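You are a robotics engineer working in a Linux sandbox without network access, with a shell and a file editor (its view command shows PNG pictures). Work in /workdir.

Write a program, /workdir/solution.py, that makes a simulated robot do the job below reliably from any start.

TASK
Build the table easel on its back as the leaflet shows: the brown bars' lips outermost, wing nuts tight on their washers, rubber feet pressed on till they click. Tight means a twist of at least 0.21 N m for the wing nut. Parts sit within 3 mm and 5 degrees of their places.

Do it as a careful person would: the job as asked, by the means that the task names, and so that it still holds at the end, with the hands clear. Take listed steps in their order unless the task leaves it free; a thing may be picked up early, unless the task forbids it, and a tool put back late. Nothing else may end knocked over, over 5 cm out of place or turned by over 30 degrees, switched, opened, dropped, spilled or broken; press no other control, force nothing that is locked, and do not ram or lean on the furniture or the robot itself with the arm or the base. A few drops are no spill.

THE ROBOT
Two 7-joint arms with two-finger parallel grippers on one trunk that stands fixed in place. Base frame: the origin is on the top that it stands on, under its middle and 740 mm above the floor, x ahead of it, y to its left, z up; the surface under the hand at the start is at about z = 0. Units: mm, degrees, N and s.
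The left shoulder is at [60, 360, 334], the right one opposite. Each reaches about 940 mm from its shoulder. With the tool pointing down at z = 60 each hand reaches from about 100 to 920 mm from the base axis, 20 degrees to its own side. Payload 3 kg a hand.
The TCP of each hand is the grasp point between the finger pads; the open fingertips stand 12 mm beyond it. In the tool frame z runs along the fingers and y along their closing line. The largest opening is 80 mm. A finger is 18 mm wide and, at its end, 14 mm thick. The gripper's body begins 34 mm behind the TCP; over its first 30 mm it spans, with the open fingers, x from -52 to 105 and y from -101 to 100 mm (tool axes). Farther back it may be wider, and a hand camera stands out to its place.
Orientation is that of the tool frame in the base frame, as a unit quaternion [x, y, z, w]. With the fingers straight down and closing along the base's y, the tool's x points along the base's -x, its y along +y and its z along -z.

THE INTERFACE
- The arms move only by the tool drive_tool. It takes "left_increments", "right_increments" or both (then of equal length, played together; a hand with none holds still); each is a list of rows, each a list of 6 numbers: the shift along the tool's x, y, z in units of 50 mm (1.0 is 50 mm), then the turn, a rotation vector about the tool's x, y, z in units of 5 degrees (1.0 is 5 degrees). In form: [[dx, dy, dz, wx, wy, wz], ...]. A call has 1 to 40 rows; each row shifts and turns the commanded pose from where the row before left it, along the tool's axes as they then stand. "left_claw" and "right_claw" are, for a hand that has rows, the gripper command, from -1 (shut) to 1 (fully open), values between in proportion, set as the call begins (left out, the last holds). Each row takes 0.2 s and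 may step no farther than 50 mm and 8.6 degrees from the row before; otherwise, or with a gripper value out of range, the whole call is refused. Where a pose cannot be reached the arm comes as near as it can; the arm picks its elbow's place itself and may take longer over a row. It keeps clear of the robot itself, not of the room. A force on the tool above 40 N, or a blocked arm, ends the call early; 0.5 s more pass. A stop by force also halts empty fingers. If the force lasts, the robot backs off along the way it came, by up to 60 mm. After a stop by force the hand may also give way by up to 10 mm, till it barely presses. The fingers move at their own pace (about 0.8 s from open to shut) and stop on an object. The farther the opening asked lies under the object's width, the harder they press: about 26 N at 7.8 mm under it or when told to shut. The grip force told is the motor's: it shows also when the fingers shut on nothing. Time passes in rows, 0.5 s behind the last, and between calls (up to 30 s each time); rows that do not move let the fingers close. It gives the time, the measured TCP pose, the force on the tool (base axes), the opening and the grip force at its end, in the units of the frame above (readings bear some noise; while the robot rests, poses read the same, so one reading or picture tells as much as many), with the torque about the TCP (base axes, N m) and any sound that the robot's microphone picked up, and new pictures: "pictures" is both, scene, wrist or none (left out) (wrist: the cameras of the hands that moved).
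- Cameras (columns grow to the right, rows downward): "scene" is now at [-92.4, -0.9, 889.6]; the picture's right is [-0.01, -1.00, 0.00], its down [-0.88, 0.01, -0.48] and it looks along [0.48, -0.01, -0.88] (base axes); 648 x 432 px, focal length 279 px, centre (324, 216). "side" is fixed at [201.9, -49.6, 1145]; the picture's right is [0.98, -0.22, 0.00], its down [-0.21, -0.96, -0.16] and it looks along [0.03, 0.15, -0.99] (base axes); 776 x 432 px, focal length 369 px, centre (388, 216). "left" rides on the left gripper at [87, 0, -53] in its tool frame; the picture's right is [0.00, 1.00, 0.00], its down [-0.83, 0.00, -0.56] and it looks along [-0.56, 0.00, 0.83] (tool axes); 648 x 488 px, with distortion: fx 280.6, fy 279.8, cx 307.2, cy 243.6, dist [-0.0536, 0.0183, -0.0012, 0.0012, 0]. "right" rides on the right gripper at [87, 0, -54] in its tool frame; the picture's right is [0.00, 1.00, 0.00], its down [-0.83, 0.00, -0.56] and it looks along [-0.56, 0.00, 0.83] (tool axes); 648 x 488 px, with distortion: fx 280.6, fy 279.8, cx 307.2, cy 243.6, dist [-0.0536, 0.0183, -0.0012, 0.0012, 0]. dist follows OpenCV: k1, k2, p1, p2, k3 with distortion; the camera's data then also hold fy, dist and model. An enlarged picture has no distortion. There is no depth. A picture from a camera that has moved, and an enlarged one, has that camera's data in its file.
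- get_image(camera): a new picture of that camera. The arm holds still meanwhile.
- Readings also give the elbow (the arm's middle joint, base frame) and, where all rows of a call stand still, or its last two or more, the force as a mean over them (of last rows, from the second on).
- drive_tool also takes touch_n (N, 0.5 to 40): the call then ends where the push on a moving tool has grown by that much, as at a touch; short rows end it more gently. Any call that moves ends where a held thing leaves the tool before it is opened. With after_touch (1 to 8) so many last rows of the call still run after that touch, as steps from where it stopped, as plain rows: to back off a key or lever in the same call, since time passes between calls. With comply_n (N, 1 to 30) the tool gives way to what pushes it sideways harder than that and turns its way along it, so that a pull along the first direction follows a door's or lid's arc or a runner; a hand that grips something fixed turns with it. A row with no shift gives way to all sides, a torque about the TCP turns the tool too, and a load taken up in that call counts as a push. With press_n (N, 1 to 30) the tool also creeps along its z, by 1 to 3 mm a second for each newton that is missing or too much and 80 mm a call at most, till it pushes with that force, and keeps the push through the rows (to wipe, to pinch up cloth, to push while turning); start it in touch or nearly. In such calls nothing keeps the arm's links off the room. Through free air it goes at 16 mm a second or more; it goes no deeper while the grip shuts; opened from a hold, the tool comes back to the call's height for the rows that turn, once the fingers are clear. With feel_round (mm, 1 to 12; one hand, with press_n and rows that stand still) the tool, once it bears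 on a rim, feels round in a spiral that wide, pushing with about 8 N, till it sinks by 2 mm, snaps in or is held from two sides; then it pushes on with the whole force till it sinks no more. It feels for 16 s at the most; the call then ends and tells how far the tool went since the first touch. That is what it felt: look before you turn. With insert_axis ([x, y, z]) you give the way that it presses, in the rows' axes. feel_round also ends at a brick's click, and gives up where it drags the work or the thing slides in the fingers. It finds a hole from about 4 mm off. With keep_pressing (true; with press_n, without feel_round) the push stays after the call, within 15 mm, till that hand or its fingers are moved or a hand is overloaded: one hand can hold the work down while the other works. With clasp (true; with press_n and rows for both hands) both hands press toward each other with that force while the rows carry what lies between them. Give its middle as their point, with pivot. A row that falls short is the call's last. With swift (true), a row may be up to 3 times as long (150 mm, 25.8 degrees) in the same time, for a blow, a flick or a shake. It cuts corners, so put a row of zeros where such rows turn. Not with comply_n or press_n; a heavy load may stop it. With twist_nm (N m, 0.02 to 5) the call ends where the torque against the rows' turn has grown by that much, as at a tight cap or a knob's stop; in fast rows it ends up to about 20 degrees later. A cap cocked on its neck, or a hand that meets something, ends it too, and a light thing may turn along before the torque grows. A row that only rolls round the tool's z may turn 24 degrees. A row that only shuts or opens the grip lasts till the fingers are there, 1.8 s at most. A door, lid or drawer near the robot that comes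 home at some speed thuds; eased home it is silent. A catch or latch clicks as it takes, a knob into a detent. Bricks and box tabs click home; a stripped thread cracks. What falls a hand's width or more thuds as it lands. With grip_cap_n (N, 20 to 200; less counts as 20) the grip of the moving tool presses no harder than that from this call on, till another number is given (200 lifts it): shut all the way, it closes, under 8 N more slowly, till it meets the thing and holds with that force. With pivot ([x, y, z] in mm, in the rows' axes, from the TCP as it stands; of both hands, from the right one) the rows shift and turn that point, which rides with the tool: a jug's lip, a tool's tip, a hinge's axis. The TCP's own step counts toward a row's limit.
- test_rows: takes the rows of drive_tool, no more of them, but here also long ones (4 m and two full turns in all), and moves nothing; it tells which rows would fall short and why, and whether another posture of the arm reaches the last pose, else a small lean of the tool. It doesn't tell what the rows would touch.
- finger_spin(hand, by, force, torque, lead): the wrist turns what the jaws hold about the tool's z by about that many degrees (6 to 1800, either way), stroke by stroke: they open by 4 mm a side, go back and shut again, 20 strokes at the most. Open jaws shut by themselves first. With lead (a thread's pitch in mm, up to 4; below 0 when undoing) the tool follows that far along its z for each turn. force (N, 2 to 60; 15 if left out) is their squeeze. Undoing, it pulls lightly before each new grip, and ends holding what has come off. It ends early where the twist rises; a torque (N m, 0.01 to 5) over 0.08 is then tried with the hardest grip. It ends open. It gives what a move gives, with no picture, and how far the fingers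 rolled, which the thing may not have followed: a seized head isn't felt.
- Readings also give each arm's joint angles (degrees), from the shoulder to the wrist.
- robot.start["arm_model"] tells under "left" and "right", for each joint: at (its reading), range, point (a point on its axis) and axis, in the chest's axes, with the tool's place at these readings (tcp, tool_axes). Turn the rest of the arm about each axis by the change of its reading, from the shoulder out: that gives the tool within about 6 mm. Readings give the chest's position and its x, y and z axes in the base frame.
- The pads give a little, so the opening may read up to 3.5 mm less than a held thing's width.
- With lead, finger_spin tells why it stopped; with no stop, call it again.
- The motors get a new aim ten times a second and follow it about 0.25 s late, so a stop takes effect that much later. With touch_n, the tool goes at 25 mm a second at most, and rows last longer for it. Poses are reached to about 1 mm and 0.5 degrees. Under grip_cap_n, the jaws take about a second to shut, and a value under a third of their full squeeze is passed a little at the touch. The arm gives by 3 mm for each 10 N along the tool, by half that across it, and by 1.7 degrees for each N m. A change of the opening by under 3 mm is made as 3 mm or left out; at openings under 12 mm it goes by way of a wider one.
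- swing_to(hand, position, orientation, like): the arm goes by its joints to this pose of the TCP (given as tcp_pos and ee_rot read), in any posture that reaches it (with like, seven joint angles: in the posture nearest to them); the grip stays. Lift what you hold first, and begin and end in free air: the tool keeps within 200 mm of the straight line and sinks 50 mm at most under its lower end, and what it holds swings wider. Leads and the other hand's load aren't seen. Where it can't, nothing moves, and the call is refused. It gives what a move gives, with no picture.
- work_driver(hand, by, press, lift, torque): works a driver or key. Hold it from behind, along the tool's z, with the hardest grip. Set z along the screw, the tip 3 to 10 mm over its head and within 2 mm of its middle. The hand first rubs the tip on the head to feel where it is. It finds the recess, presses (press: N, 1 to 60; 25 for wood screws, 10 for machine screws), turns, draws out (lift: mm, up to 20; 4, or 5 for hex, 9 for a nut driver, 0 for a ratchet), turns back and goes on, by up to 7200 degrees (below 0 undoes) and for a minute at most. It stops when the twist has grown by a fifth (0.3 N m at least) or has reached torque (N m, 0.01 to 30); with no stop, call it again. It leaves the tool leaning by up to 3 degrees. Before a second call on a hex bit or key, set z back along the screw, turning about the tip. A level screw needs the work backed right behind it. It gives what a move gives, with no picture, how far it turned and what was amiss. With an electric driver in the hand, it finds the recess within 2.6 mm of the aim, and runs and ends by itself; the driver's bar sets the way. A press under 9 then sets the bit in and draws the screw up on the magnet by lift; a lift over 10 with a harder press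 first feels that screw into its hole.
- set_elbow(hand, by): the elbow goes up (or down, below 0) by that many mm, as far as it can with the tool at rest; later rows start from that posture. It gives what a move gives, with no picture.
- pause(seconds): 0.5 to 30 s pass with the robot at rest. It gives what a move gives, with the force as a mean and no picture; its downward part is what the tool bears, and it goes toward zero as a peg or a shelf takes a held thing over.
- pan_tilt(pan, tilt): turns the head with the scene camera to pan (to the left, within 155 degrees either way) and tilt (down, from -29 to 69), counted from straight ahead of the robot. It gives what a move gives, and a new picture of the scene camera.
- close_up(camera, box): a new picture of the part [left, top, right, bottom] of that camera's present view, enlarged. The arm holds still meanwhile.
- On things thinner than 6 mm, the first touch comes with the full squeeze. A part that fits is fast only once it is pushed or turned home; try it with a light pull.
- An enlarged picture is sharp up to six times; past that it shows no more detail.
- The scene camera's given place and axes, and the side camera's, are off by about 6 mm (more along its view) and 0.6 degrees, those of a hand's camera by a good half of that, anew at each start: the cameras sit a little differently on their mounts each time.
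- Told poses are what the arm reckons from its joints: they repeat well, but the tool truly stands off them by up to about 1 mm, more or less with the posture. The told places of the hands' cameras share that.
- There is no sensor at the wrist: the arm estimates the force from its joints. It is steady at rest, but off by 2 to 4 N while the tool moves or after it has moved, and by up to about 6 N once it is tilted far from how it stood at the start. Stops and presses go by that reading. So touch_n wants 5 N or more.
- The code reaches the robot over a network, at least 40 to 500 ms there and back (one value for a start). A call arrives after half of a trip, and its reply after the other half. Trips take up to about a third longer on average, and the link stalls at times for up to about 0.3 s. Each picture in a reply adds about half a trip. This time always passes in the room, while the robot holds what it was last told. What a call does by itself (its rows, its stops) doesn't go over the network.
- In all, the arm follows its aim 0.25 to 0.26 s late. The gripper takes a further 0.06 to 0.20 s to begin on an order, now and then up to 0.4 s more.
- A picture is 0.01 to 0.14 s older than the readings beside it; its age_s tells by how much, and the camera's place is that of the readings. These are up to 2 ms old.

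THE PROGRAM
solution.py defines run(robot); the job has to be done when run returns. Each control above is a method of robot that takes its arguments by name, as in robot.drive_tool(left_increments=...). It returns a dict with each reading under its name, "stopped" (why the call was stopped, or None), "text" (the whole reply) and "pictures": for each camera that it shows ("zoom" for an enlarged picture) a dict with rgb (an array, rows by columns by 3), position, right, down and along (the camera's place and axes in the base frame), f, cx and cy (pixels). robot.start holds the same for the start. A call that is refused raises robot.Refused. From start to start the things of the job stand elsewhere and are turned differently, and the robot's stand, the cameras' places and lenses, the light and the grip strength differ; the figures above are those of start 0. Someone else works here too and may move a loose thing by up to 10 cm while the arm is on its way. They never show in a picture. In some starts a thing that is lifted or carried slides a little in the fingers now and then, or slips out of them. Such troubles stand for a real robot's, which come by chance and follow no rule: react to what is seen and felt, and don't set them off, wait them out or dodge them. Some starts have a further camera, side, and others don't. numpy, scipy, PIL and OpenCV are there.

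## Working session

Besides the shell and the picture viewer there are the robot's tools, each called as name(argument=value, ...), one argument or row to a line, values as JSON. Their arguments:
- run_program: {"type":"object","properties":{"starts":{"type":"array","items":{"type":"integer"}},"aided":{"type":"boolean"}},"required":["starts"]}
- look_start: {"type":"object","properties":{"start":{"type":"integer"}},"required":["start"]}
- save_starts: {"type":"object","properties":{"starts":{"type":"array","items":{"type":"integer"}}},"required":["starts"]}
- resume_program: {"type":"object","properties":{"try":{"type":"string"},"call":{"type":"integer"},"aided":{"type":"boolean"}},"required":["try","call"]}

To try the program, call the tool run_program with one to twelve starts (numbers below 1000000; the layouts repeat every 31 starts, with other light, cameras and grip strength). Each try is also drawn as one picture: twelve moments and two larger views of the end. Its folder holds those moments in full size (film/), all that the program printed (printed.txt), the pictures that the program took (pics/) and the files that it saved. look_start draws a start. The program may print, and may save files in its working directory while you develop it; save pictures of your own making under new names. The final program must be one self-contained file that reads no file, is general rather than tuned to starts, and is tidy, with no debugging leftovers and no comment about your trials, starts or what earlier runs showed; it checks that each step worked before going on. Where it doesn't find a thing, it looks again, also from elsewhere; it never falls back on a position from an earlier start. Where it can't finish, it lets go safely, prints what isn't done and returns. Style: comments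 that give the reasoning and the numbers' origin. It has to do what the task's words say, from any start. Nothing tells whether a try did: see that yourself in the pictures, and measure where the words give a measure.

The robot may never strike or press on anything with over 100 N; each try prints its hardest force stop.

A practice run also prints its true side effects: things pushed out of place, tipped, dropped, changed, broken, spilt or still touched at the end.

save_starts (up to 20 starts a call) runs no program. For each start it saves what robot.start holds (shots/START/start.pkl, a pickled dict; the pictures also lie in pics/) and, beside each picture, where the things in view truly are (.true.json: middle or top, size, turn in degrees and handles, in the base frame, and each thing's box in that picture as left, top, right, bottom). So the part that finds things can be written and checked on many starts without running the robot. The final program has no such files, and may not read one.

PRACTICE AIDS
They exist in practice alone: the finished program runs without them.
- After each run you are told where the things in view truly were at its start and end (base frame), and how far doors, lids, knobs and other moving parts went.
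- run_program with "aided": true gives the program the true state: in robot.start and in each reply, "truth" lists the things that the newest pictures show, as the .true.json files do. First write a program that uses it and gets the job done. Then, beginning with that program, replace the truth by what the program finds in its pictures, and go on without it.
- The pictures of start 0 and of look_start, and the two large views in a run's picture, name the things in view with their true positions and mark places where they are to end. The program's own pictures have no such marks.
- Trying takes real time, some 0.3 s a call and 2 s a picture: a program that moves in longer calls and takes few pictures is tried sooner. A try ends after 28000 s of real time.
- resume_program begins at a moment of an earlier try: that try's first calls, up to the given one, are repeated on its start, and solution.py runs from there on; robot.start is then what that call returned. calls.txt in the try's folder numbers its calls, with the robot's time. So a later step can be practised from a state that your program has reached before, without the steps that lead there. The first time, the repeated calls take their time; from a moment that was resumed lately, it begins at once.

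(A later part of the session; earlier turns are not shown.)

run_program(
  starts=[124,125,128,129,131,132,133,136,138,145,149,152],
)

```text
start 124: the program ran to its end; ended at 2129 s after 1302 calls; force stops 2, the hardest at 40 N; side effects: none; picture: runs/029_start124/film.png
truly, at the start (base frame, mm): easel back frame middle [207.0, 146.0, 25.0], turned -34.0 degrees; easel leg middle [370.0, 345.0, 6.0], turned -11.0 degrees; easel leg middle [354.0, 415.0, 6.0], turned 3.0 degrees; easel mast middle [413.0, 478.0, 6.0], turned -170.0 degrees; canvas ledge middle [419.0, -198.0, 16.0], turned -93.0 degrees; top clamp bar middle [482.0, -211.0, 12.0], turned -108.0 degrees; easel washer middle [242.0, -142.0, 18.0], turned 90.0 degrees; easel washer middle [242.0, -194.0, 18.0], turned 90.0 degrees; easel washer middle [242.0, -246.0, 18.0], turned 90.0 degrees; easel washer middle [242.0, -298.0, 18.0], turned 90.0 degrees; wing nut middle [379.0, -18.0, 9.0], turned -94.0 degrees; wing nut middle [512.0, -343.0, 9.0], turned -103.0 degrees; wing nut middle [450.0, -319.0, 9.0], turned -179.0 degrees; wing nut middle [207.0, -368.0, 9.0], turned 138.0 degrees; rubber foot middle [102.0, -181.0, 10.0], turned 97.0 degrees; rubber foot middle [187.0, -60.0, 10.0], turned 169.0 degrees
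truly, at the end (base frame, mm): easel back frame middle [275.0, 83.0, 25.0], turned 91.0 degrees; easel leg middle [214.0, 58.0, 20.0], turned 177.0 degrees; easel leg middle [337.0, 59.0, 20.0], turned -172.0 degrees; easel mast middle [274.0, 121.0, 20.0], turned 91.0 degrees; canvas ledge middle [276.0, -4.0, 42.0], turned 0.0 degrees; top clamp bar middle [274.0, 171.0, 38.0], turned 0.0 degrees; easel washer middle [201.0, -5.0, 39.0], turned 91.0 degrees; easel washer middle [351.0, -4.0, 39.0], turned 90.0 degrees; easel washer middle [237.0, 171.0, 39.0], turned -91.0 degrees; easel washer middle [311.0, 171.0, 39.0], turned 90.0 degrees; wing nut middle [201.0, -5.0, 48.0], turned -125.0 degrees; wing nut middle [311.0, 171.0, 48.0], turned -150.0 degrees; wing nut middle [237.0, 170.0, 48.0], turned -124.0 degrees; wing nut middle [351.0, -3.0, 48.0], turned -169.0 degrees; rubber foot middle [366.0, -67.0, 20.0], turned -167.0 degrees; rubber foot middle [189.0, -69.0, 20.0], turned -11.0 degrees

start 125: the program ran to its end; ended at 541 s after 384 calls; force stops 3, the hardest at 40 N; side effects: te mast is still touched; picture: runs/029_start125/film.png
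truly, at the start (base frame, mm): easel back frame middle [240.0, -249.0, 25.0], turned -110.0 degrees; easel leg middle [327.0, 16.0, 6.0], turned 5.0 degrees; easel leg middle [237.0, 64.0, 6.0], turned 6.0 degrees; easel mast middle [279.0, -47.0, 6.0], turned 174.0 degrees; canvas ledge middle [207.0, -436.0, 16.0], turned -3.0 degrees; top clamp bar middle [422.0, -568.0, 12.0], turned 111.0 degrees; easel washer middle [242.0, -492.0, 18.0], turned 90.0 degrees; easel washer middle [242.0, -544.0, 18.0], turned 90.0 degrees; easel washer middle [242.0, -596.0, 18.0], turned 90.0 degrees; easel washer middle [242.0, -648.0, 18.0], turned 90.0 degrees; wing nut middle [445.0, -691.0, 9.0], turned 86.0 degrees; wing nut middle [138.0, -643.0, 9.0], turned 47.0 degrees; wing nut middle [392.0, -353.0, 9.0], turned 121.0 degrees; wing nut middle [535.0, -539.0, 9.0], turned -16.0 degrees; rubber foot middle [412.0, -410.0, 10.0], turned -157.0 degrees; rubber foot middle [192.0, -735.0, 10.0], turned 50.0 degrees
truly, at the end (base frame, mm): easel back frame middle [274.0, -201.0, 25.0], turned -30.0 degrees; easel leg middle [283.0, -137.0, 20.0], turned -113.0 degrees; easel leg middle [222.0, -242.0, 20.0], turned -25.0 degrees; easel mast middle [331.0, 606.0, 378.0], turned 41.0 degrees; canvas ledge middle [207.0, -436.0, 16.0], turned -3.0 degrees; top clamp bar middle [422.0, -568.0, 12.0], turned 111.0 degrees; easel washer middle [242.0, -492.0, 18.0], turned 90.0 degrees; easel washer middle [242.0, -544.0, 18.0], turned 90.0 degrees; easel washer middle [242.0, -596.0, 18.0], turned 90.0 degrees; easel washer middle [242.0, -648.0, 18.0], turned 90.0 degrees; wing nut middle [445.0, -691.0, 9.0], turned 86.0 degrees; wing nut middle [138.0, -643.0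, 9.0], turned 47.0 degrees; wing nut middle [381.0, -359.0, 9.0], turned 120.0 degrees; wing nut middle [601.0, -717.0, 9.0], turned 5.0 degrees; rubber foot middle [407.0, -413.0, 10.0], turned -161.0 degrees; rubber foot middle [192.0, -735.0, 10.0], turned 50.0 degrees

start 128: the program ran to its end; ended at 575 s after 371 calls; force stops 0; side effects: none; picture: runs/029_start128/film.png
truly, at the start (base frame, mm): easel back frame middle [298.0, -310.0, 25.0], turned 0.0 degrees; easel leg middle [350.0, -83.0, 6.0], turned -2.0 degrees; easel leg middle [398.0, -14.0, 6.0], turned -3.0 degrees; easel mast middle [251.0, -154.0, 6.0], turned 4.0 degrees; canvas ledge middle [343.0, -626.0, 16.0], turned -90.0 degrees; top clamp bar middle [453.0, -753.0, 12.0], turned 109.0 degrees; easel washer middle [158.0, -599.0, 18.0], turned 101.0 degrees; easel washer middle [168.0, -650.0, 18.0], turned 101.0 degrees; easel washer middle [178.0, -701.0, 18.0], turned 101.0 degrees; easel washer middle [188.0, -752.0, 18.0], turned 101.0 degrees; wing nut middle [311.0, -814.0, 9.0], turned -45.0 degrees; wing nut middle [142.0, -868.0, 9.0], turned 89.0 degrees; wing nut middle [516.0, -632.0, 9.0], turned 76.0 degrees; wing nut middle [285.0, -451.0, 9.0], turned 117.0 degrees; rubber foot middle [355.0, -442.0, 10.0], turned 3.0 degrees; rubber foot middle [252.0, -692.0, 19.0], turned -80.0 degrees
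truly, at the end (base frame, mm): easel back frame middle [325.0, -40.0, 25.0], turned 180.0 degrees; easel leg middle [350.0, 21.0, 20.0], turned -174.0 degrees; easel leg middle [350.0, -102.0, 20.0], turned -155.0 degrees; easel mast middle [288.0, -40.0, 20.0], turned 180.0 degrees; canvas ledge middle [412.0, -40.0, 42.0], turned 89.0 degrees; top clamp bar middle [238.0, -39.0, 38.0], turned 90.0 degrees; easel washer middle [412.0, -115.0, 39.0], turned 179.0 degrees; easel washer middle [413.0, 35.0, 39.0], turned -180.0 degrees; easel washer middle [237.0, -76.0, 39.0], turned 0.0 degrees; easel washer middle [238.0, -3.0, 39.0], turned -178.0 degrees; wing nut middle [311.0, -814.0, 9.0], turned -45.0 degrees; wing nut middle [142.0, -868.0, 9.0], turned 89.0 degrees; wing nut middle [516.0, -632.0, 9.0], turned 76.0 degrees; wing nut middle [285.0, -451.0, 9.0], turned 117.0 degrees; rubber foot middle [355.0, -442.0, 10.0], turned 3.0 degrees; rubber foot middle [252.0, -692.0, 19.0], turned -80.0 degrees

start 129: the program ran to its end; ended at 147 s after 111 calls; force stops 0; side effects: easel leaflet is still touched; picture: runs/029_start129/film.png
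truly, at the start (base frame, mm): easel back frame middle [255.0, 61.0, 25.0], turned -93.0 degrees; easel leg middle [269.0, 224.0, 6.0], turned -11.0 degrees; easel leg middle [307.0, 405.0, 6.0], turned 20.0 degrees; easel mast middle [341.0, 513.0, 6.0], turned 178.0 degrees; canvas ledge middle [534.0, -322.0, 16.0], turned -81.0 degrees; top clamp bar middle [186.0, -425.0, 12.0], turned -23.0 degrees; easel washer middle [264.0, -134.0, 18.0], turned 92.0 degrees; easel washer middle [265.0, -186.0, 18.0], turned 92.0 degrees; easel washer middle [267.0, -238.0, 18.0], turned 92.0 degrees; easel washer middle [268.0, -289.0, 18.0], turned 92.0 degrees; wing nut middle [422.0, -108.0, 9.0], turned 137.0 degrees; wing nut middle [103.0, -185.0, 9.0], turned 70.0 degrees; wing nut middle [455.0, -311.0, 9.0], turned 18.0 degrees; wing nut middle [48.0, -73.0, 9.0], turned -53.0 degrees; rubber foot middle [363.0, -91.0, 8.0], turned -171.0 degrees; rubber foot middle [371.0, -152.0, 19.0], turned 23.0 degrees
truly, at the end (base frame, mm): easel back frame middle [139.0, -81.0, 25.0], turned -1.0 degrees; easel leg middle [269.0, 224.0, 6.0], turned -11.0 degrees; easel leg middle [307.0, 405.0, 6.0], turned 20.0 degrees; easel mast middle [155.0, -30.0, 18.0], turned 20.0 degrees; canvas ledge middle [570.0, -442.0, 16.0], turned -78.0 degrees; top clamp bar middle [53.0, -476.0, 12.0], turned 31.0 degrees; easel washer middle [194.0, -197.0, 18.0], turned 107.0 degrees; easel washer middle [210.0, -245.0, 18.0], turned 109.0 degrees; easel washer middle [226.0, -294.0, 18.0], turned 109.0 degrees; easel washer middle [243.0, -343.0, 18.0], turned 109.0 degrees; wing nut middle [332.0, -196.0, 9.0], turned 130.0 degrees; wing nut middle [103.0, -185.0, 9.0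], turned 70.0 degrees; wing nut middle [436.0, -337.0, 9.0], turned -63.0 degrees; wing nut middle [32.0, -73.0, 9.0], turned -78.0 degrees; rubber foot middle [269.0, -131.0, 8.0], turned 139.0 degrees; rubber foot middle [299.0, -185.0, 19.0], turned 41.0 degrees

start 131: the program ran to its end; ended at 1212 s after 739 calls; force stops 0; side effects: none; picture: runs/029_start131/film.png
truly, at the start (base frame, mm): easel back frame middle [295.0, 179.0, 25.0], turned -18.0 degrees; easel leg middle [292.0, 369.0, 6.0], turned -18.0 degrees; easel leg middle [338.0, 466.0, 6.0], turned 7.0 degrees; easel mast middle [227.0, 525.0, 6.0], turned -177.0 degrees; canvas ledge middle [420.0, -82.0, 16.0], turned -88.0 degrees; top clamp bar middle [437.0, -304.0, 12.0], turned -64.0 degrees; easel washer middle [242.0, -92.0, 18.0], turned 90.0 degrees; easel washer middle [242.0, -144.0, 18.0], turned 90.0 degrees; easel washer middle [242.0, -196.0, 18.0], turned 90.0 degrees; easel washer middle [242.0, -248.0, 18.0], turned 90.0 degrees; wing nut middle [378.0, -184.0, 5.0], turned -110.0 degrees; wing nut middle [113.0, -91.0, 9.0], turned -161.0 degrees; wing nut middle [166.0, -204.0, 9.0], turned -27.0 degrees; rubber foot middle [197.0, 18.0, 10.0], turned -98.0 degrees; rubber foot middle [485.0, -102.0, 10.0], turned 144.0 degrees; easel leaflet middle [580.0, 162.0, 133.0], turned -86.0 degrees
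truly, at the end (base frame, mm): easel back frame middle [301.0, 320.0, 25.0], turned -90.0 degrees; easel leg middle [362.0, 345.0, 20.0], turned -86.0 degrees; easel leg middle [239.0, 345.0, 20.0], turned -129.0 degrees; easel mast middle [301.0, 283.0, 20.0], turned -89.0 degrees; canvas ledge middle [300.0, 407.0, 42.0], turned -180.0 degrees; top clamp bar middle [301.0, 233.0, 38.0], turned -180.0 degrees; easel washer middle [375.0, 408.0, 39.0], turned -90.0 degrees; easel washer middle [226.0, 407.0, 39.0], turned 8.0 degrees; easel washer middle [338.0, 233.0, 39.0], turned -84.0 degrees; easel washer middle [264.0, 233.0, 39.0], turned -88.0 degrees; wing nut middle [361.0, 166.0, 9.0], turned 121.0 degrees; wing nut middle [225.0, 407.0, 48.0], turned 65.0 degrees; wing nut middle [166.0, -204.0, 9.0], turned -27.0 degrees; wing nut middle [375.0, 408.0, 48.0], turned -134.0 degrees; rubber foot middle [197.0, 18.0, 10.0], turned -98.0 degrees; rubber foot middle [485.0, -102.0, 10.0], turned 144.0 degrees

start 132: the program ran to its end; ended at 2101 s after 1432 calls; force stops 5, the hardest at 40 N; side effects: none; picture: runs/029_start132/film.png
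truly, at the start (base frame, mm): easel back frame middle [222.0, 148.0, 25.0], turned 58.0 degrees; easel leg middle [400.0, 371.0, 6.0], turned 4.0 degrees; easel leg middle [386.0, 423.0, 6.0], turned 0.0 degrees; easel mast middle [428.0, 505.0, 6.0], turned 163.0 degrees; canvas ledge middle [416.0, -204.0, 16.0], turned -88.0 degrees; top clamp bar middle [476.0, -240.0, 12.0], turned -98.0 degrees; easel washer middle [226.0, -203.0, 18.0], turned 101.0 degrees; easel washer middle [236.0, -254.0, 18.0], turned 101.0 degrees; easel washer middle [246.0, -305.0, 18.0], turned 101.0 degrees; easel washer middle [256.0, -356.0, 18.0], turned 101.0 degrees; wing nut middle [356.0, -112.0, 9.0], turned 73.0 degrees; wing nut middle [446.0, -380.0, 9.0], turned 84.0 degrees; wing nut middle [295.0, -380.0, 11.0], turned 118.0 degrees; wing nut middle [231.0, -91.0, 9.0], turned 66.0 degrees; rubber foot middle [664.0, -189.0, 10.0], turned 43.0 degrees; rubber foot middle [531.0, -170.0, 10.0], turned 47.0 degrees
truly, at the end (base frame, mm): easel back frame middle [283.0, 4.0, 25.0], turned -45.0 degrees; easel leg middle [222.0, -22.0, 20.0], turned 53.0 degrees; easel leg middle [308.0, 66.0, 20.0], turned 42.0 degrees; easel mast middle [310.0, -22.0, 20.0], turned -45.0 degrees; canvas ledge middle [221.0, 67.0, 42.0], turned -135.0 degrees; top clamp bar middle [344.0, -58.0, 38.0], turned -135.0 degrees; easel washer middle [274.0, 120.0, 39.0], turned -46.0 degrees; easel washer middle [168.0, 13.0, 39.0], turned -46.0 degrees; easel washer middle [371.0, -32.0, 39.0], turned -67.0 degrees; easel washer middle [319.0, -84.0, 39.0], turned 162.0 degrees; wing nut middle [274.0, 119.0, 48.0], turned 134.0 degrees; wing nut middle [318.0, -84.0, 48.0],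 turned -53.0 degrees; wing nut middle [371.0, -31.0, 48.0], turned 151.0 degrees; wing nut middle [168.0, 13.0, 48.0], turned 130.0 degrees; rubber foot middle [664.0, -189.0, 10.0], turned 43.0 degrees; rubber foot middle [238.0, 175.0, 20.0], turned 33.0 degrees

start 133: the program ran to its end; ended at 782 s after 542 calls; force stops 0; side effects: none; picture: runs/029_start133/film.png
truly, at the start (base frame, mm): easel back frame middle [224.0, 160.0, 25.0], turned 33.0 degrees; easel leg middle [410.0, 412.0, 6.0], turned 5.0 degrees; easel leg middle [377.0, 471.0, 6.0], turned 6.0 degrees; easel mast middle [383.0, 563.0, 6.0], turned -12.0 degrees; canvas ledge middle [393.0, -177.0, 16.0], turned -89.0 degrees; top clamp bar middle [511.0, -240.0, 12.0], turned -69.0 degrees; easel washer middle [241.0, -135.0, 18.0], turned 87.0 degrees; easel washer middle [239.0, -187.0, 18.0], turned 87.0 degrees; easel washer middle [237.0, -239.0, 18.0], turned 87.0 degrees; easel washer middle [234.0, -291.0, 18.0], turned 87.0 degrees; wing nut middle [340.0, -146.0, 18.0], turned -111.0 degrees; wing nut middle [155.0, -81.0, 9.0], turned 55.0 degrees; wing nut middle [110.0, -149.0, 9.0], turned 123.0 degrees; wing nut middle [289.0, -47.0, 9.0], turned -73.0 degrees; rubber foot middle [448.0, -248.0, 10.0], turned 68.0 degrees; rubber foot middle [157.0, -168.0, 10.0], turned 177.0 degrees
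truly, at the end (base frame, mm): easel back frame middle [300.0, 160.0, 25.0], turned -60.0 degrees; easel leg middle [341.0, 212.0, 20.0], turned -48.0 degrees; easel leg middle [234.0, 152.0, 20.0], turned -72.0 degrees; easel mast middle [318.0, 128.0, 20.0], turned -60.0 degrees; canvas ledge middle [257.0, 236.0, 42.0], turned -150.0 degrees; top clamp bar middle [511.0, -240.0, 12.0], turned -69.0 degrees; easel washer middle [241.0, -135.0, 18.0], turned 87.0 degrees; easel washer middle [239.0, -187.0, 18.0], turned 87.0 degrees; easel washer middle [237.0, -239.0, 18.0], turned 87.0 degrees; easel washer middle [234.0, -291.0, 18.0], turned 87.0 degrees; wing nut middle [340.0, -146.0, 18.0], turned -111.0 degrees; wing nut middle [155.0, -81.0, 9.0], turned 55.0 degrees; wing nut middle [110.0, -149.0, 9.0], turned 123.0 degrees; wing nut middle [289.0, -47.0, 9.0], turned -73.0 degrees; rubber foot middle [448.0, -248.0, 10.0], turned 68.0 degrees; rubber foot middle [157.0, -168.0, 10.0], turned 177.0 degrees

start 136: the program ran to its end; ended at 377 s after 226 calls; force stops 0; side effects: te back is still touched; picture: runs/029_start136/film.png
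truly, at the start (base frame, mm): easel back frame middle [256.0, 44.0, 25.0], turned 177.0 degrees; easel leg middle [226.0, 232.0, 6.0], turned 24.0 degrees; easel leg middle [271.0, 339.0, 6.0], turned 1.0 degrees; easel mast middle [336.0, 449.0, 6.0], turned 20.0 degrees; canvas ledge middle [408.0, -254.0, 16.0], turned -101.0 degrees; top clamp bar middle [618.0, -295.0, 12.0], turned -16.0 degrees; easel washer middle [217.0, -142.0, 18.0], turned 96.0 degrees; easel washer middle [223.0, -194.0, 18.0], turned 96.0 degrees; easel washer middle [229.0, -246.0, 18.0], turned 96.0 degrees; easel washer middle [234.0, -297.0, 18.0], turned 96.0 degrees; wing nut middle [309.0, -233.0, 18.0], turned 153.0 degrees; wing nut middle [260.0, -98.0, 9.0], turned 28.0 degrees; wing nut middle [138.0, -86.0, 9.0], turned 132.0 degrees; wing nut middle [286.0, -430.0, 9.0], turned 98.0 degrees; rubber foot middle [517.0, -309.0, 10.0], turned -129.0 degrees; rubber foot middle [415.0, -20.0, 10.0], turned 34.0 degrees
truly, at the end (base frame, mm): easel back frame middle [338.0, -593.0, 407.0], turned 140.0 degrees; easel leg middle [315.0, -654.0, 391.0], turned 140.0 degrees; easel leg middle [252.0, 267.0, 6.0], turned -130.0 degrees; easel mast middle [311.0, -570.0, 418.0], turned 140.0 degrees; canvas ledge middle [408.0, -254.0, 16.0], turned -101.0 degrees; top clamp bar middle [618.0, -295.0, 12.0], turned -16.0 degrees; easel washer middle [217.0, -142.0, 18.0], turned 96.0 degrees; easel washer middle [223.0, -194.0, 18.0], turned 96.0 degrees; easel washer middle [229.0, -246.0, 18.0], turned 96.0 degrees; easel washer middle [234.0, -297.0, 18.0], turned 96.0 degrees; wing nut middle [309.0, -233.0, 18.0], turned 153.0 degrees; wing nut middle [260.0, -98.0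, 9.0], turned 28.0 degrees; wing nut middle [138.0, -86.0, 9.0], turned 132.0 degrees; wing nut middle [286.0, -430.0, 9.0], turned 98.0 degrees; rubber foot middle [517.0, -309.0, 10.0], turned -129.0 degrees; rubber foot middle [415.0, -20.0, 10.0], turned 34.0 degrees

start 138: the program ran to its end; ended at 757 s after 480 calls; force stops 0; side effects: none; picture: runs/029_start138/film.png
truly, at the start (base frame, mm): easel back frame middle [221.0, 85.0, 25.0], turned 81.0 degrees; easel leg middle [468.0, 315.0, 6.0], turned -1.0 degrees; easel leg middle [354.0, 365.0, 6.0], turned 3.0 degrees; easel mast middle [291.0, 423.0, 6.0], turned -10.0 degrees; canvas ledge middle [51.0, -182.0, 16.0], turned -88.0 degrees; top clamp bar middle [543.0, -269.0, 12.0], turned 9.0 degrees; easel washer middle [267.0, -199.0, 18.0], turned 97.0 degrees; easel washer middle [274.0, -251.0, 18.0], turned 97.0 degrees; easel washer middle [280.0, -302.0, 18.0], turned 97.0 degrees; easel washer middle [287.0, -354.0, 18.0], turned 97.0 degrees; wing nut middle [401.0, -353.0, 18.0], turned 21.0 degrees; wing nut middle [412.0, -266.0, 5.0], turned 82.0 degrees; wing nut middle [443.0, -223.0, 9.0], turned 94.0 degrees; wing nut middle [322.0, -78.0, 9.0], turned -167.0 degrees; rubber foot middle [317.0, -125.0, 10.0], turned -57.0 degrees; rubber foot middle [184.0, -155.0, 10.0], turned 25.0 degrees
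truly, at the end (base frame, mm): easel back frame middle [252.0, 40.0, 25.0], turned 60.0 degrees; easel leg middle [525.0, 325.0, 6.0], turned -5.0 degrees; easel leg middle [187.0, 48.0, 20.0], turned -13.0 degrees; easel mast middle [271.0, 73.0, 20.0], turned 60.0 degrees; canvas ledge middle [51.0, -182.0, 16.0], turned -88.0 degrees; top clamp bar middle [543.0, -269.0, 12.0], turned 9.0 degrees; easel washer middle [267.0, -199.0, 18.0], turned 97.0 degrees; easel washer middle [274.0, -251.0, 18.0], turned 97.0 degrees; easel washer middle [280.0, -302.0, 18.0], turned 97.0 degrees; easel washer middle [287.0, -354.0, 18.0], turned 97.0 degrees; wing nut middle [401.0, -353.0, 18.0], turned 21.0 degrees; wing nut middle [412.0, -266.0, 5.0], turned 82.0 degrees; wing nut middle [443.0, -223.0, 9.0], turned 94.0 degrees; wing nut middle [322.0, -78.0, 9.0], turned -167.0 degrees; rubber foot middle [317.0, -125.0, 10.0], turned -57.0 degrees; rubber foot middle [184.0, -155.0, 10.0], turned 25.0 degrees

start 145: the program ran to its end; ended at 552 s after 495 calls; force stops 0; side effects: none; picture: runs/029_start145/film.png
truly, at the start (base frame, mm): easel back frame middle [265.0, -162.0, 25.0], turned -5.0 degrees; easel leg middle [338.0, 17.0, 6.0], turned 0.0 degrees; easel leg middle [344.0, 82.0, 6.0], turned -1.0 degrees; easel mast middle [360.0, 157.0, 6.0], turned -170.0 degrees; canvas ledge middle [73.0, -518.0, 16.0], turned 108.0 degrees; top clamp bar middle [426.0, -736.0, 12.0], turned -9.0 degrees; easel washer middle [264.0, -500.0, 18.0], turned 93.0 degrees; easel washer middle [267.0, -552.0, 18.0], turned 93.0 degrees; easel washer middle [270.0, -604.0, 18.0], turned 93.0 degrees; easel washer middle [272.0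, -656.0, 18.0], turned 93.0 degrees; wing nut middle [405.0, -211.0, 9.0], turned -2.0 degrees; wing nut middle [518.0, -516.0, 9.0], turned -125.0 degrees; wing nut middle [366.0, -380.0, 9.0], turned 142.0 degrees; wing nut middle [246.0, -291.0, 9.0], turned 24.0 degrees; rubber foot middle [360.0, -295.0, 10.0], turned 18.0 degrees; rubber foot middle [382.0, -656.0, 19.0], turned -146.0 degrees
truly, at the end (base frame, mm): easel back frame middle [199.0, -80.0, 25.0], turned -30.0 degrees; easel leg middle [338.0, 17.0, 6.0], turned 0.0 degrees; easel leg middle [344.0, 82.0, 6.0], turned -1.0 degrees; easel mast middle [360.0, 157.0, 6.0], turned -170.0 degrees; canvas ledge middle [73.0, -518.0, 16.0], turned 108.0 degrees; top clamp bar middle [426.0, -736.0, 12.0], turned -9.0 degrees; easel washer middle [264.0, -500.0, 18.0], turned 93.0 degrees; easel washer middle [267.0, -552.0, 18.0], turned 93.0 degrees; easel washer middle [270.0, -604.0, 18.0], turned 93.0 degrees; easel washer middle [272.0, -656.0, 18.0], turned 93.0 degrees; wing nut middle [405.0, -211.0, 9.0], turned -2.0 degrees; wing nut middle [518.0, -516.0, 9.0], turned -125.0 degrees; wing nut middle [366.0, -380.0, 9.0], turned 142.0 degrees; wing nut middle [246.0, -291.0, 9.0], turned 24.0 degrees; rubber foot middle [360.0, -295.0, 10.0], turned 18.0 degrees; rubber foot middle [382.0, -656.0, 19.0], turned -146.0 degrees

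start 149: the program ran to its end; ended at 1063 s after 596 calls; force stops 0; side effects: none; picture: runs/029_start149/film.png
truly, at the start (base frame, mm): easel back frame middle [265.0, 35.0, 25.0], turned -178.0 degrees; easel leg middle [246.0, 202.0, 6.0], turned 7.0 degrees; easel leg middle [468.0, 297.0, 6.0], turned 19.0 degrees; easel mast middle [490.0, 476.0, 6.0], turned 174.0 degrees; canvas ledge middle [519.0, -327.0, 16.0], turned -43.0 degrees; top clamp bar middle [220.0, -452.0, 12.0], turned -78.0 degrees; easel washer middle [241.0, -185.0, 18.0], turned 91.0 degrees; easel washer middle [241.0, -237.0, 18.0], turned 91.0 degrees; easel washer middle [242.0, -289.0, 18.0], turned 91.0 degrees; easel washer middle [243.0, -341.0, 18.0], turned 91.0 degrees; wing nut middle [334.0, -107.0, 9.0], turned 99.0 degrees; wing nut middle [537.0, -223.0, 9.0], turned 77.0 degrees; wing nut middle [344.0, -355.0, 18.0], turned 96.0 degrees; wing nut middle [115.0, 1.0, 9.0], turned 141.0 degrees; rubber foot middle [408.0, -326.0, 10.0], turned 45.0 degrees; rubber foot middle [356.0, -256.0, 19.0], turned 47.0 degrees
truly, at the end (base frame, mm): easel back frame middle [275.0, 201.0, 25.0], turned -60.0 degrees; easel leg middle [316.0, 253.0, 20.0], turned -129.0 degrees; easel leg middle [468.0, 297.0, 6.0], turned 19.0 degrees; easel mast middle [293.0, 168.0, 20.0], turned -60.0 degrees; canvas ledge middle [519.0, -327.0, 16.0], turned -43.0 degrees; top clamp bar middle [220.0, -452.0, 12.0], turned -78.0 degrees; easel washer middle [241.0, -185.0, 18.0], turned 91.0 degrees; easel washer middle [241.0, -237.0, 18.0], turned 91.0 degrees; easel washer middle [242.0, -289.0, 18.0], turned 91.0 degrees; easel washer middle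 [243.0, -341.0, 18.0], turned 91.0 degrees; wing nut middle [334.0, -107.0, 9.0], turned 99.0 degrees; wing nut middle [537.0, -223.0, 9.0], turned 77.0 degrees; wing nut middle [344.0, -355.0, 18.0], turned 96.0 degrees; wing nut middle [115.0, 1.0, 9.0], turned 141.0 degrees; rubber foot middle [408.0, -326.0, 10.0], turned 45.0 degrees; rubber foot middle [356.0, -256.0, 19.0], turned 47.0 degrees

start 152: the program ran to its end; ended at 862 s after 526 calls; force stops 0; side effects: none; picture: runs/029_start152/film.png
truly, at the start (base frame, mm): easel back frame middle [230.0, 108.0, 25.0], turned 79.0 degrees; easel leg middle [311.0, 303.0, 6.0], turned -1.0 degrees; easel leg middle [349.0, 354.0, 6.0], turned -1.0 degrees; easel mast middle [335.0, 474.0, 6.0], turned 165.0 degrees; canvas ledge middle [451.0, -265.0, 16.0], turned -82.0 degrees; top clamp bar middle [411.0, 9.0, 12.0], turned -80.0 degrees; easel washer middle [242.0, -192.0, 18.0], turned 90.0 degrees; easel washer middle [242.0, -244.0, 18.0], turned 90.0 degrees; easel washer middle [242.0, -296.0, 18.0], turned 90.0 degrees; easel washer middle [242.0, -348.0, 18.0], turned 90.0 degrees; wing nut middle [110.0, -218.0, 9.0], turned 107.0 degrees; wing nut middle [131.0, -141.0, 9.0], turned 138.0 degrees; wing nut middle [370.0, -179.0, 11.0], turned -19.0 degrees; wing nut middle [451.0, -403.0, 9.0], turned 80.0 degrees; rubber foot middle [272.0, -128.0, 10.0], turned 121.0 degrees; rubber foot middle [376.0, -229.0, 8.0], turned 97.0 degrees
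truly, at the end (base frame, mm): easel back frame middle [301.0, 41.0, 25.0], turned 90.0 degrees; easel leg middle [239.0, 16.0, 20.0], turned 100.0 degrees; easel leg middle [362.0, 15.0, 20.0], turned 80.0 degrees; easel mast middle [301.0, 78.0, 20.0], turned 90.0 degrees; canvas ledge middle [300.0, -47.0, 42.0], turned 0.0 degrees; top clamp bar middle [411.0, 9.0, 12.0], turned -80.0 degrees; easel washer middle [242.0, -192.0, 18.0], turned 90.0 degrees; easel washer middle [242.0, -244.0, 18.0], turned 90.0 degrees; easel washer middle [242.0, -296.0, 18.0], turned 90.0 degrees; easel washer middle [242.0, -348.0, 18.0], turned 90.0 degrees; wing nut middle [110.0, -218.0, 9.0], turned 107.0 degrees; wing nut middle [131.0, -141.0, 9.0], turned 138.0 degrees; wing nut middle [370.0, -179.0, 11.0], turned -19.0 degrees; wing nut middle [451.0, -403.0, 9.0], turned 80.0 degrees; rubber foot middle [272.0, -128.0, 10.0], turned 121.0 degrees; rubber foot middle [376.0, -229.0, 8.0], turned 97.0 degrees
```

```bash
cd /workdir && for s in 124 125 128 129 131 132 133 136 138 145 149 152; do echo "== $s"; grep -E "TROUBLE|RESULT|END|Error|File" runs/029_start$s/log.txt | cut -c1-110 | awk '{k=$0; sub(/^[0-9]+ [0-9]+ /,"",k); if(k==p){c++}else{if(c)print "   (x"c" more)"; c=0; print}; p=k}END{if(c)print "   (x"c" more)"}'; done
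```

```text
== 124
459 728 TROUBLE the right arm found no way
   (x3 more)
475 774 TROUBLE the left arm fell short or met something
520 852 TROUBLE the right arm fell short or met something
   (x3 more)
718 1202 TROUBLE the nut 2 did not come tight on its washer
1087 1784 TROUBLE the nut 4 did not come tight on its washer
1185 1938 TROUBLE the right arm fell short or met something
1302 2129 RESULT 19 19 None
1302 2129 END cpu 87
== 125
143 183 TROUBLE the mast would not go over its pins
153 205 TROUBLE the mast had been moved
196 286 TROUBLE the leg was not where it had been
305 434 TROUBLE no ledge could be reached
   (x1 more)
362 512 TROUBLE something lay where a part was to be set down
365 517 TROUBLE the left arm fell short or met something
369 521 TROUBLE something lay where a part was to be set down
   (x2 more)
380 532 TROUBLE the left arm fell short or met something
384 541 RESULT 3 19 the left arm fell short or met something
384 541 END cpu 47
== 128
297 454 TROUBLE the right arm found no way
   (x2 more)
322 494 TROUBLE the left arm found no way
344 534 TROUBLE the right arm found no way
   (x2 more)
370 567 TROUBLE the left arm found no way
371 575 RESULT 9 19 the left arm found no way
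371 575 END cpu 41
== 129
78 110 TROUBLE the frame was not where it had been
82 115 TROUBLE something lay where a part was to be set down
   (x6 more)
111 147 RESULT 0 19 something lay where a part was to be set down
111 147 END cpu 17
== 131
462 751 TROUBLE the nut lies otherwise than it seemed
490 799 TROUBLE the nut 2 is not on its stud
689 1118 TROUBLE the right arm found no way
   (x2 more)
702 1140 TROUBLE the right arm fell short or met something
720 1181 TROUBLE the right arm found no way
   (x1 more)
731 1196 TROUBLE the right arm fell short or met something
   (x1 more)
739 1212 RESULT 13 19 the right arm fell short or met something
739 1212 END cpu 96
== 132
306 405 TROUBLE the washer lies otherwise than it seemed
311 410 TROUBLE the washer was not where it had been
634 909 TROUBLE the nut was not where it had been
936 1401 TROUBLE the left arm fell short or met something
960 1434 TROUBLE the fingers came down on a nut's wing
   (x3 more)
1183 1767 TROUBLE no foot could be reached
   (x3 more)
1371 2001 TROUBLE the left arm fell short or met something
   (x3 more)
1432 2101 RESULT 18 19 the left arm fell short or met something
1432 2101 END cpu 81
== 133
138 196 TROUBLE a part slipped out of the fingers
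217 309 TROUBLE no bar could be reached
   (x7 more)
542 782 RESULT 4 19 no bar could be reached
542 782 END cpu 83
== 136
112 183 TROUBLE a part slipped out of the fingers
   (x1 more)
193 312 TROUBLE no leg is to be seen
205 340 TROUBLE something lay where a part was to be set down
   (x4 more)
226 377 RESULT 2 19 something lay where a part was to be set down
226 377 END cpu 37
== 138
95 132 TROUBLE something was in the fingers' way
173 257 TROUBLE no leg could be reached
   (x1 more)
241 368 TROUBLE a part slipped out of the fingers
293 448 TROUBLE no leg could be reached
   (x3 more)
477 748 TROUBLE a part slipped out of the fingers
480 757 RESULT 2 19 a part slipped out of the fingers
480 757 END cpu 83
== 145
114 120 TROUBLE no mast is to be seen
   (x7 more)
495 552 RESULT 0 19 no mast is to be seen
495 552 END cpu 128
== 149
70 108 TROUBLE the fingers did not close on the part as they should
144 217 TROUBLE the mast would not go over its pins
276 467 TROUBLE no leg could be reached
   (x7 more)
596 1063 RESULT 2 19 no leg could be reached
596 1063 END cpu 129
== 152
200 292 TROUBLE no bar could be reached
   (x7 more)
526 862 RESULT 4 19 no bar could be reached
526 862 END cpu 192
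```

View /workdir/runs/029_start124/film.png

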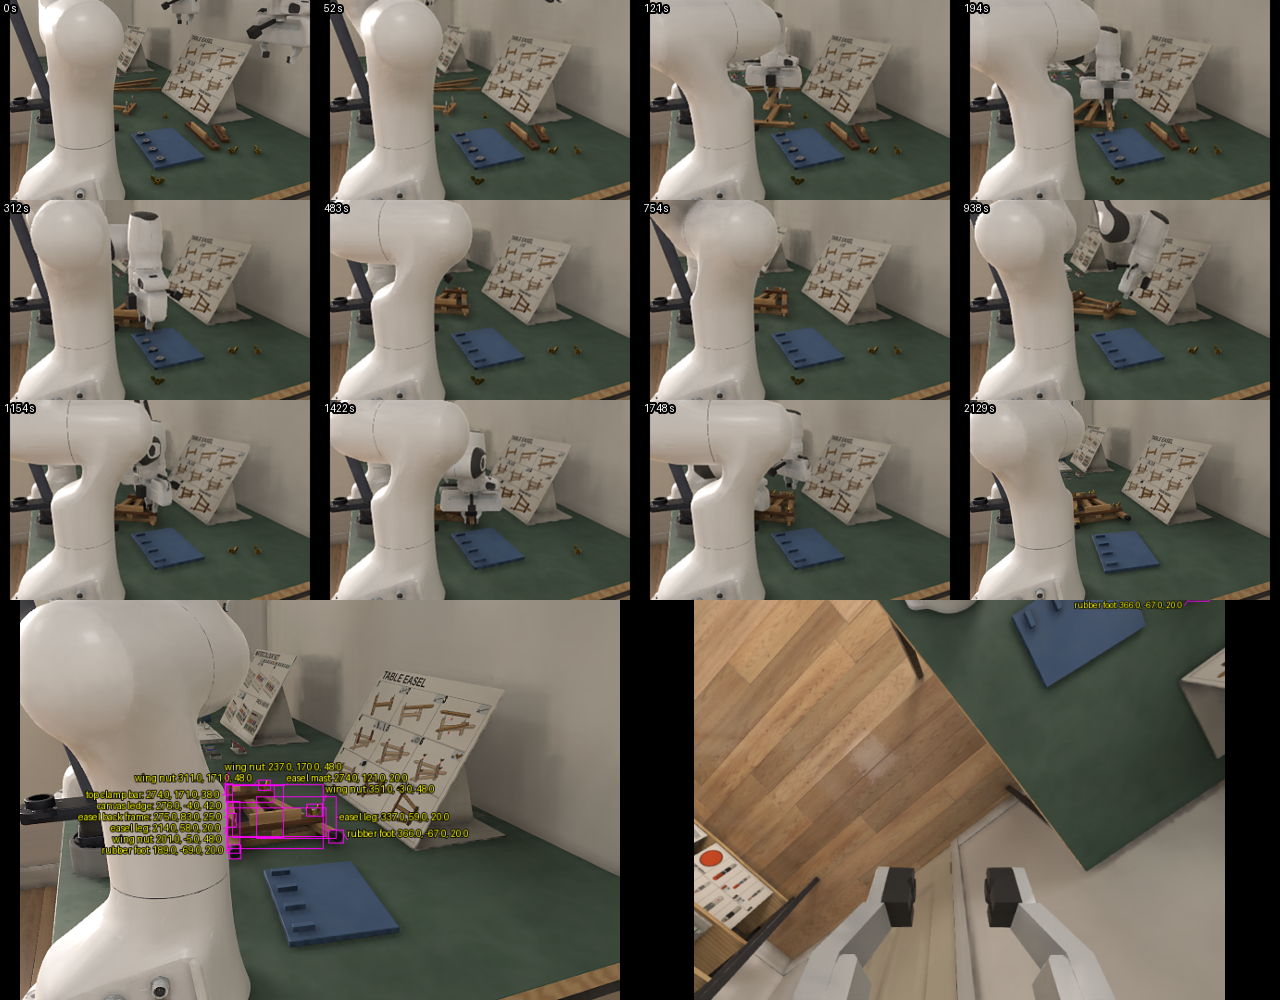

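```bash
cd /workdir && grep -vE "clue|tent|calibrate" runs/029_start124/log.txt | cut -c1-130 | awk 'NR>62' | grep -vE "^[0-9]+ [0-9]+ (locate|grip|in hand|stud) " | head -190
```

```text
225 339 on stud washer 2 [-0.9   0.04  0.4   0.    0.    0.  ] 1.00
225 339 STEP washer 3
225 339 fetch washer 3 left [ 239.77 -246.26   17.02] costs 0.0 0.3 1.9
245 368 depth 10.64623441566249 10.64623441566249
251 373 on stud washer 3 [-1.34  0.19  0.34  0.    0.    0.  ] 0.95
251 373 STEP washer 4
251 373 fetch washer 4 right [ 239.49 -298.53   17.02] costs 0.0 6.4 0.2
274 409 depth 9.6525401936753 9.952540193675297
280 414 on stud washer 4 [-1.25  0.23  0.56  0.    0.    0.  ] 1.00
280 414 STEP nut 1
280 414 move frame left [300. 160.   0.] 59.99999999999999
295 453 fetch nut 1 right [379.31 -17.95   8.85] costs 0.0 0.1 0.3
315 486 depth 4.496400853036377 4.399999999999999
319 489 on stud nut 1 [-0.39  0.07  0.54  0.    0.   -0.37] 0.88
319 489 STEP tightening nut 1
331 520 on stud nut 1 [ 0.34 -1.36  0.55  0.    0.   -0.17] 0.93
337 528 stroke 90 None slack 11.6 wedged 0.0 torque 0.01 z 59.0
343 539 stroke 180 None slack 11.6 wedged 0.0 torque 0.01 z 58.7
349 550 stroke 179 None slack 11.6 wedged 0.0 torque 0.03 z 59.3
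355 561 stroke 179 None slack 11.4 wedged 0.0 torque 0.05 z 58.0
361 571 stroke 180 None slack 11.6 wedged 0.0 torque 0.08 z 57.3
367 582 stroke 180 None slack 11.6 wedged 0.0 torque 0.05 z 56.6
373 592 stroke 179 None slack 11.6 wedged -0.2 torque 0.01 z 56.4
379 603 stroke 180 None slack 11.2 wedged 0.0 torque 0.01 z 56.7
385 614 stroke 180 None slack 11.2 wedged 0.0 torque 0.03 z 57.2
391 624 stroke 180 None slack 11.4 wedged 0.0 torque 0.09 z 55.0
397 635 stroke 180 None slack 11.4 wedged -0.2 torque 0.08 z 54.8
403 645 stroke 179 None slack 11.6 wedged -0.2 torque 0.02 z 54.8
409 656 stroke 180 stopped in row 9 (right hand): the torque grew by the amount asked; the commanded pose is now the measured one 
415 665 stroke 189 stopped in row 3 (right hand): the torque grew by the amount asked; the commanded pose is now the measured one 
421 673 stroke 178 stopped in row 3 (right hand): the torque grew by the amount asked; the commanded pose is now the measured one 
427 681 stroke 166 stopped in row 4 (right hand): the torque grew by the amount asked; the commanded pose is now the measured one 
433 689 stroke 150 stopped in row 4 (right hand): the torque grew by the amount asked; the commanded pose is now the measured one 
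439 696 stroke 136 stopped in row 3 (right hand): the torque grew by the amount asked; the commanded pose is now the measured one 
445 704 stroke 128 stopped in row 3 (right hand): the torque grew by the amount asked; the commanded pose is now the measured one 
451 713 stroke 121 stopped in row 3 (right hand): the torque grew by the amount asked; the commanded pose is now the measured one 
454 715 on stud nut 1 [-0.59  1.86  0.06  0.    0.   25.28] 0.81
456 718 STEP nut 2
456 718 fetch nut 2 right [ 447.6  -319.83    8.85] costs 0.0 0.0 0.2
459 728 TROUBLE the right arm found no way
459 728 STEP nut 2
459 728 fetch nut 2 right [ 447.6  -319.83    8.85] costs 0.0 0.0 0.2
460 732 TROUBLE the right arm found no way
460 732 STEP nut 2
460 732 fetch nut 2 right [ 447.6  -319.83    8.85] costs 0.0 0.0 0.2
461 736 TROUBLE the right arm found no way
461 736 STEP nut 2
461 736 fetch nut 2 right [ 447.6  -319.83    8.85] costs 0.0 0.0 0.2
462 739 TROUBLE the right arm found no way
462 739 STEP nut 2
462 739 move frame left [300.  80.   0.] 59.99999999999999
475 774 TROUBLE the left arm fell short or met something
481 787 STEP nut 2
481 787 fetch nut 2 right [ 204.52 -368.7     8.85] costs 5.4 0.1 0.4
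507 825 depth 4.500093153155362 4.399999999999999
511 829 on stud nut 2 [-0.15 -0.43  0.27  0.    0.   -0.39] 0.83
511 829 STEP tightening nut 2
520 852 TROUBLE the right arm fell short or met something
522 855 STEP tightening nut 2
531 874 TROUBLE the right arm fell short or met something
533 878 STEP tightening nut 2
542 898 TROUBLE the right arm fell short or met something
544 901 STEP tightening nut 2
553 921 TROUBLE the right arm fell short or met something
555 925 STEP tightening nut 2
555 925 move frame left [300.  80.   0.] 59.99999999999999
581 986 on stud nut 2 [ 0.94 -0.67  0.35  0.    0.   -0.78] 0.90
587 995 stroke 58 None slack 12.0 wedged 0.0 torque 0.02 z 59.4
593 1006 stroke 180 None slack 12.2 wedged 0.0 torque 0.03 z 58.0
599 1016 stroke 180 None slack 12.0 wedged 0.0 torque 0.06 z 57.0
605 1027 stroke 180 None slack 11.8 wedged 0.0 torque 0.03 z 56.9
611 1038 stroke 180 None slack 12.0 wedged -0.2 torque 0.03 z 56.2
617 1049 stroke 180 None slack 11.8 wedged 0.0 torque 0.02 z 56.4
623 1059 stroke 180 None slack 12.0 wedged 0.0 torque 0.03 z 55.2
629 1070 stroke 180 None slack 11.8 wedged -0.2 torque 0.03 z 56.5
635 1081 stroke 180 None slack 11.8 wedged 0.0 torque 0.01 z 55.9
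641 1092 stroke 180 None slack 11.6 wedged 0.0 torque 0.01 z 54.6
647 1102 stroke 180 None slack 11.8 wedged 0.0 torque 0.01 z 53.9
653 1113 stroke 180 None slack 11.8 wedged 0.0 torque 0.04 z 54.6
659 1125 stroke 180 stopped in row 9 (right hand): the torque grew by the amount asked; the commanded pose is now the measured one
665 1134 stroke 182 stopped in row 4 (right hand): the torque grew by the amount asked; the commanded pose is now the measured one
671 1142 stroke 161 stopped in row 4 (right hand): the torque grew by the amount asked; the commanded pose is now the measured one
677 1150 stroke 141 stopped in row 4 (right hand): the torque grew by the amount asked; the commanded pose is now the measured one
683 1158 stroke 127 stopped in row 4 (right hand): the torque grew by the amount asked; the commanded pose is now the measured one
689 1166 stroke 112 stopped in row 3 (right hand): the torque grew by the amount asked; the commanded pose is now the measured one
695 1173 stroke 101 stopped in row 3 (right hand): the torque grew by the amount asked; the commanded pose is now the measured one
701 1181 stroke 96 stopped in row 3 (right hand): the torque grew by the amount asked; the commanded pose is now the measured one 
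707 1189 stroke 88 stopped in row 3 (right hand): the torque grew by the amount asked; the commanded pose is now the measured one 
713 1197 stroke 83 stopped in row 3 (right hand): the torque grew by the amount asked; the commanded pose is now the measured one 
716 1200 on stud nut 2 [-1.33  0.36  0.6   0.    0.   20.97] 0.79
718 1202 TROUBLE the nut 2 did not come tight on its washer
720 1204 STEP tightening nut 2
736 1229 on stud nut 2 [-0.34  1.17  0.26  0.    0.   22.74] 0.90
742 1237 stroke 97 stopped in row 5 (right hand): the torque grew by the amount asked; the commanded pose is now the measured one 
745 1240 on stud nut 2 [-0.58 -0.09  0.39  0.    0.   25.75] 0.80
747 1242 STEP nut 3
747 1242 fetch nut 3 right [ 447.6  -319.83    8.85] costs 0.0 0.0 0.2
768 1277 depth 4.503104131144227 4.399999999999999
772 1281 on stud nut 3 [-0.59  0.01  0.53  0.    0.    0.25] 0.91
772 1281 STEP tightening nut 3
786 1301 on stud nut 3 [0.37 0.69 0.43 0.   0.   1.22] 0.95
792 1311 stroke 85 None slack 11.8 wedged 0.0 torque 0.08 z 58.6
798 1322 stroke 180 None slack 11.6 wedged 0.0 torque 0.00 z 59.5
804 1333 stroke 180 None slack 11.8 wedged -0.2 torque 0.03 z 59.0
810 1344 stroke 180 None slack 11.6 wedged 0.0 torque 0.01 z 58.6
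816 1355 stroke 180 None slack 11.6 wedged 0.0 torque 0.04 z 57.1
822 1366 stroke 180 None slack 11.6 wedged 0.0 torque 0.02 z 57.5
828 1376 stroke 180 None slack 11.8 wedged 0.0 torque 0.03 z 56.9
834 1387 stroke 180 None slack 11.6 wedged 0.0 torque 0.01 z 57.0
840 1398 stroke 180 None slack 11.6 wedged 0.0 torque 0.05 z 56.4
846 1409 stroke 180 None slack 11.4 wedged 0.0 torque 0.02 z 56.2
852 1419 stroke 180 None slack 11.4 wedged -0.2 torque 0.06 z 54.6
858 1431 stroke 180 None slack 11.4 wedged 0.0 torque 0.02 z 55.0
864 1441 stroke 180 None slack 11.6 wedged -0.8 torque 0.47 z 55.1
870 1451 stroke 181 stopped in row 4 (left hand): the torque grew by the amount asked; the commanded pose is now the measured one 
876 1459 stroke 164 stopped in row 4 (left hand): the torque grew by the amount asked; the commanded pose is now the measured one 
882 1467 stroke 150 stopped in row 3 (left hand): the torque grew by the amount asked; the commanded pose is now the measured one 
888 1474 stroke 138 stopped in row 3 (left hand): the torque grew by the amount asked; the commanded pose is now the measured one 
894 1482 stroke 131 stopped in row 3 (left hand): the torque grew by the amount asked; the commanded pose is now the measured one 
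900 1490 stroke 118 stopped in row 3 (left hand): the torque grew by the amount asked; the commanded pose is now the measured one 
906 1498 stroke 115 stopped in row 3 (left hand): the torque grew by the amount asked; the commanded pose is now the measured one 
909 1500 on stud nut 3 [ 0.6   0.06  0.    0.    0.   26.48] 0.90
911 1503 STEP nut 4
911 1503 fetch nut 4 right [ 510.3  -344.15    8.85] costs 0.0 0.0 0.2
932 1539 depth 4.802505937426133 4.399999999999999
936 1543 on stud nut 4 [-0.48  0.17  0.58  0.    0.   -1.25] 0.87
936 1543 STEP tightening nut 4
950 1564 on stud nut 4 [0.46 0.52 0.42 0.   0.   0.55] 0.85
956 1574 stroke 138 None slack 11.6 wedged 0.0 torque 0.01 z 58.5
962 1584 stroke 180 None slack 11.6 wedged 0.0 torque 0.02 z 59.5
968 1596 stroke 180 None slack 11.8 wedged 0.0 torque 0.02 z 58.7
974 1606 stroke 180 None slack 11.6 wedged 0.0 torque 0.06 z 57.7
980 1617 stroke 180 None slack 11.8 wedged 0.0 torque 0.02 z 57.4
986 1629 stroke 180 None slack 11.4 wedged -0.2 torque 0.03 z 58.4
992 1639 stroke 180 None slack 11.8 wedged 0.0 torque 0.03 z 56.7
998 1650 stroke 180 None slack 11.6 wedged 0.0 torque 0.05 z 56.1
1004 1661 stroke 180 None slack 11.2 wedged 0.0 torque 0.03 z 57.0
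1010 1672 stroke 180 None slack 11.6 wedged 0.0 torque 0.06 z 55.9
1016 1682 stroke 180 None slack 11.4 wedged -0.2 torque 0.02 z 55.7
1022 1693 stroke 179 None slack 11.4 wedged 0.0 torque 0.04 z 54.2
1028 1704 stroke 180 stopped in row 8 (left hand): the torque grew by the amount asked; the commanded pose is now the measured one
1034 1713 stroke 50 stopped in row 4 (left hand): the torque grew by the amount asked; the commanded pose is now the measured one 
1040 1721 stroke 40 stopped in row 3 (left hand): the torque grew by the amount asked; the commanded pose is now the measured one 
1046 1729 stroke 27 stopped in row 3 (left hand): the torque grew by the amount asked; the commanded pose is now the measured one 
1052 1738 stroke 17 stopped in row 3 (left hand): the torque grew by the amount asked; the commanded pose is now the measured one 
1058 1746 stroke 13 stopped in row 3 (left hand): the torque grew by the amount asked; the commanded pose is now the measured one 
1064 1755 stroke 189 stopped in row 3 (left hand): the torque grew by the amount asked; the commanded pose is now the measured one
1070 1763 stroke 186 stopped in row 3 (left hand): the torque grew by the amount asked; the commanded pose is now the measured one
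1076 1771 stroke 175 stopped in row 3 (left hand): the torque grew by the amount asked; the commanded pose is now the measured one
1082 1778 stroke 165 stopped in row 3 (left hand): the torque grew by the amount asked; the commanded pose is now the measured one
1085 1781 on stud nut 4 [-0.15  0.84  0.14  0.    0.   23.55] 0.89
1087 1784 TROUBLE the nut 4 did not come tight on its washer
1089 1786 STEP tightening nut 4
1103 1806 on stud nut 4 [ 0.39 -0.09  0.02  0.    0.   25.89] 0.91
1109 1815 stroke 29 stopped in row 3 (left hand): the torque grew by the amount asked; the commanded pose is now the measured one 
1115 1824 stroke 183 stopped in row 3 (left hand): the torque grew by the amount asked; the commanded pose is now the measured one
1121 1832 stroke 180 stopped in row 3 (left hand): the torque grew by the amount asked; the commanded pose is now the measured one
1127 1840 stroke 172 stopped in row 3 (left hand): the torque grew by the amount asked; the commanded pose is now the measured one
1130 1843 on stud nut 4 [ 0.33 -1.21  0.17  0.    0.   26.65] 0.90
1132 1846 STEP foot 1
1132 1846 move frame left [300.  80.   0.] 119.99999999999999
1147 1879 fetch foot 1 right [188.4  -59.84  10.  ] costs 1.4 6.4 2.3
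1184 1936 peg [0. 0. 0. 0. 0. 0.] 0.00
1185 1938 TROUBLE the right arm fell short or met something
1197 1966 STEP foot 1
1197 1966 fetch foot 1 right [370.   -80.     8.57] costs 0.3 0.7 2.6
1222 2001 peg [ 0.34 -0.11  0.    0.    0.    0.  ] 1.00
1228 2010 short 2.577179094548111
1229 2011 push 1.4 2.513470038604991 False
1230 2012 push 0.1 4.998671019688192 False
1231 2013 push -1.1 8.321049761591052 False
1232 2014 push -2.5 11.317812818880991 False
1233 2015 push -4.9 14.861055275632445 True
1238 2021 STEP foot 2
1238 2021 move frame left [275.  80.   0.] 90.0
1253 2046 fetch foot 2 right [  99.95 -180.39   10.  ] costs 1.4 0.3 1.9
1276 2085 peg [-2.73 -0.84  0.    0.    0.    0.  ] 0.22
1282 2094 short 8.8355195523871
1283 2101 felt -3.593526963501452
1284 2102 push -4.6 1.1615097179940557 False
1285 2103 push -5.5 5.337325295183208 False
1286 2104 push -7.0 7.702299540605514 False
1287 2105 push -8.5 11.27962625803383 False
1288 2106 push -10.8 11.063449179739697 False
1289 2108 push -12.2 13.157401698403943 False
1290 2109 push -13.4 16.660507120432026 False
1291 2110 push -14.6 19.491702766189427 False
1292 2111 push -15.7 22.138187440728338 False
1293 2112 push -17.3 25.565470809575395 True
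1302 2129 RESULT 19 19 None
```

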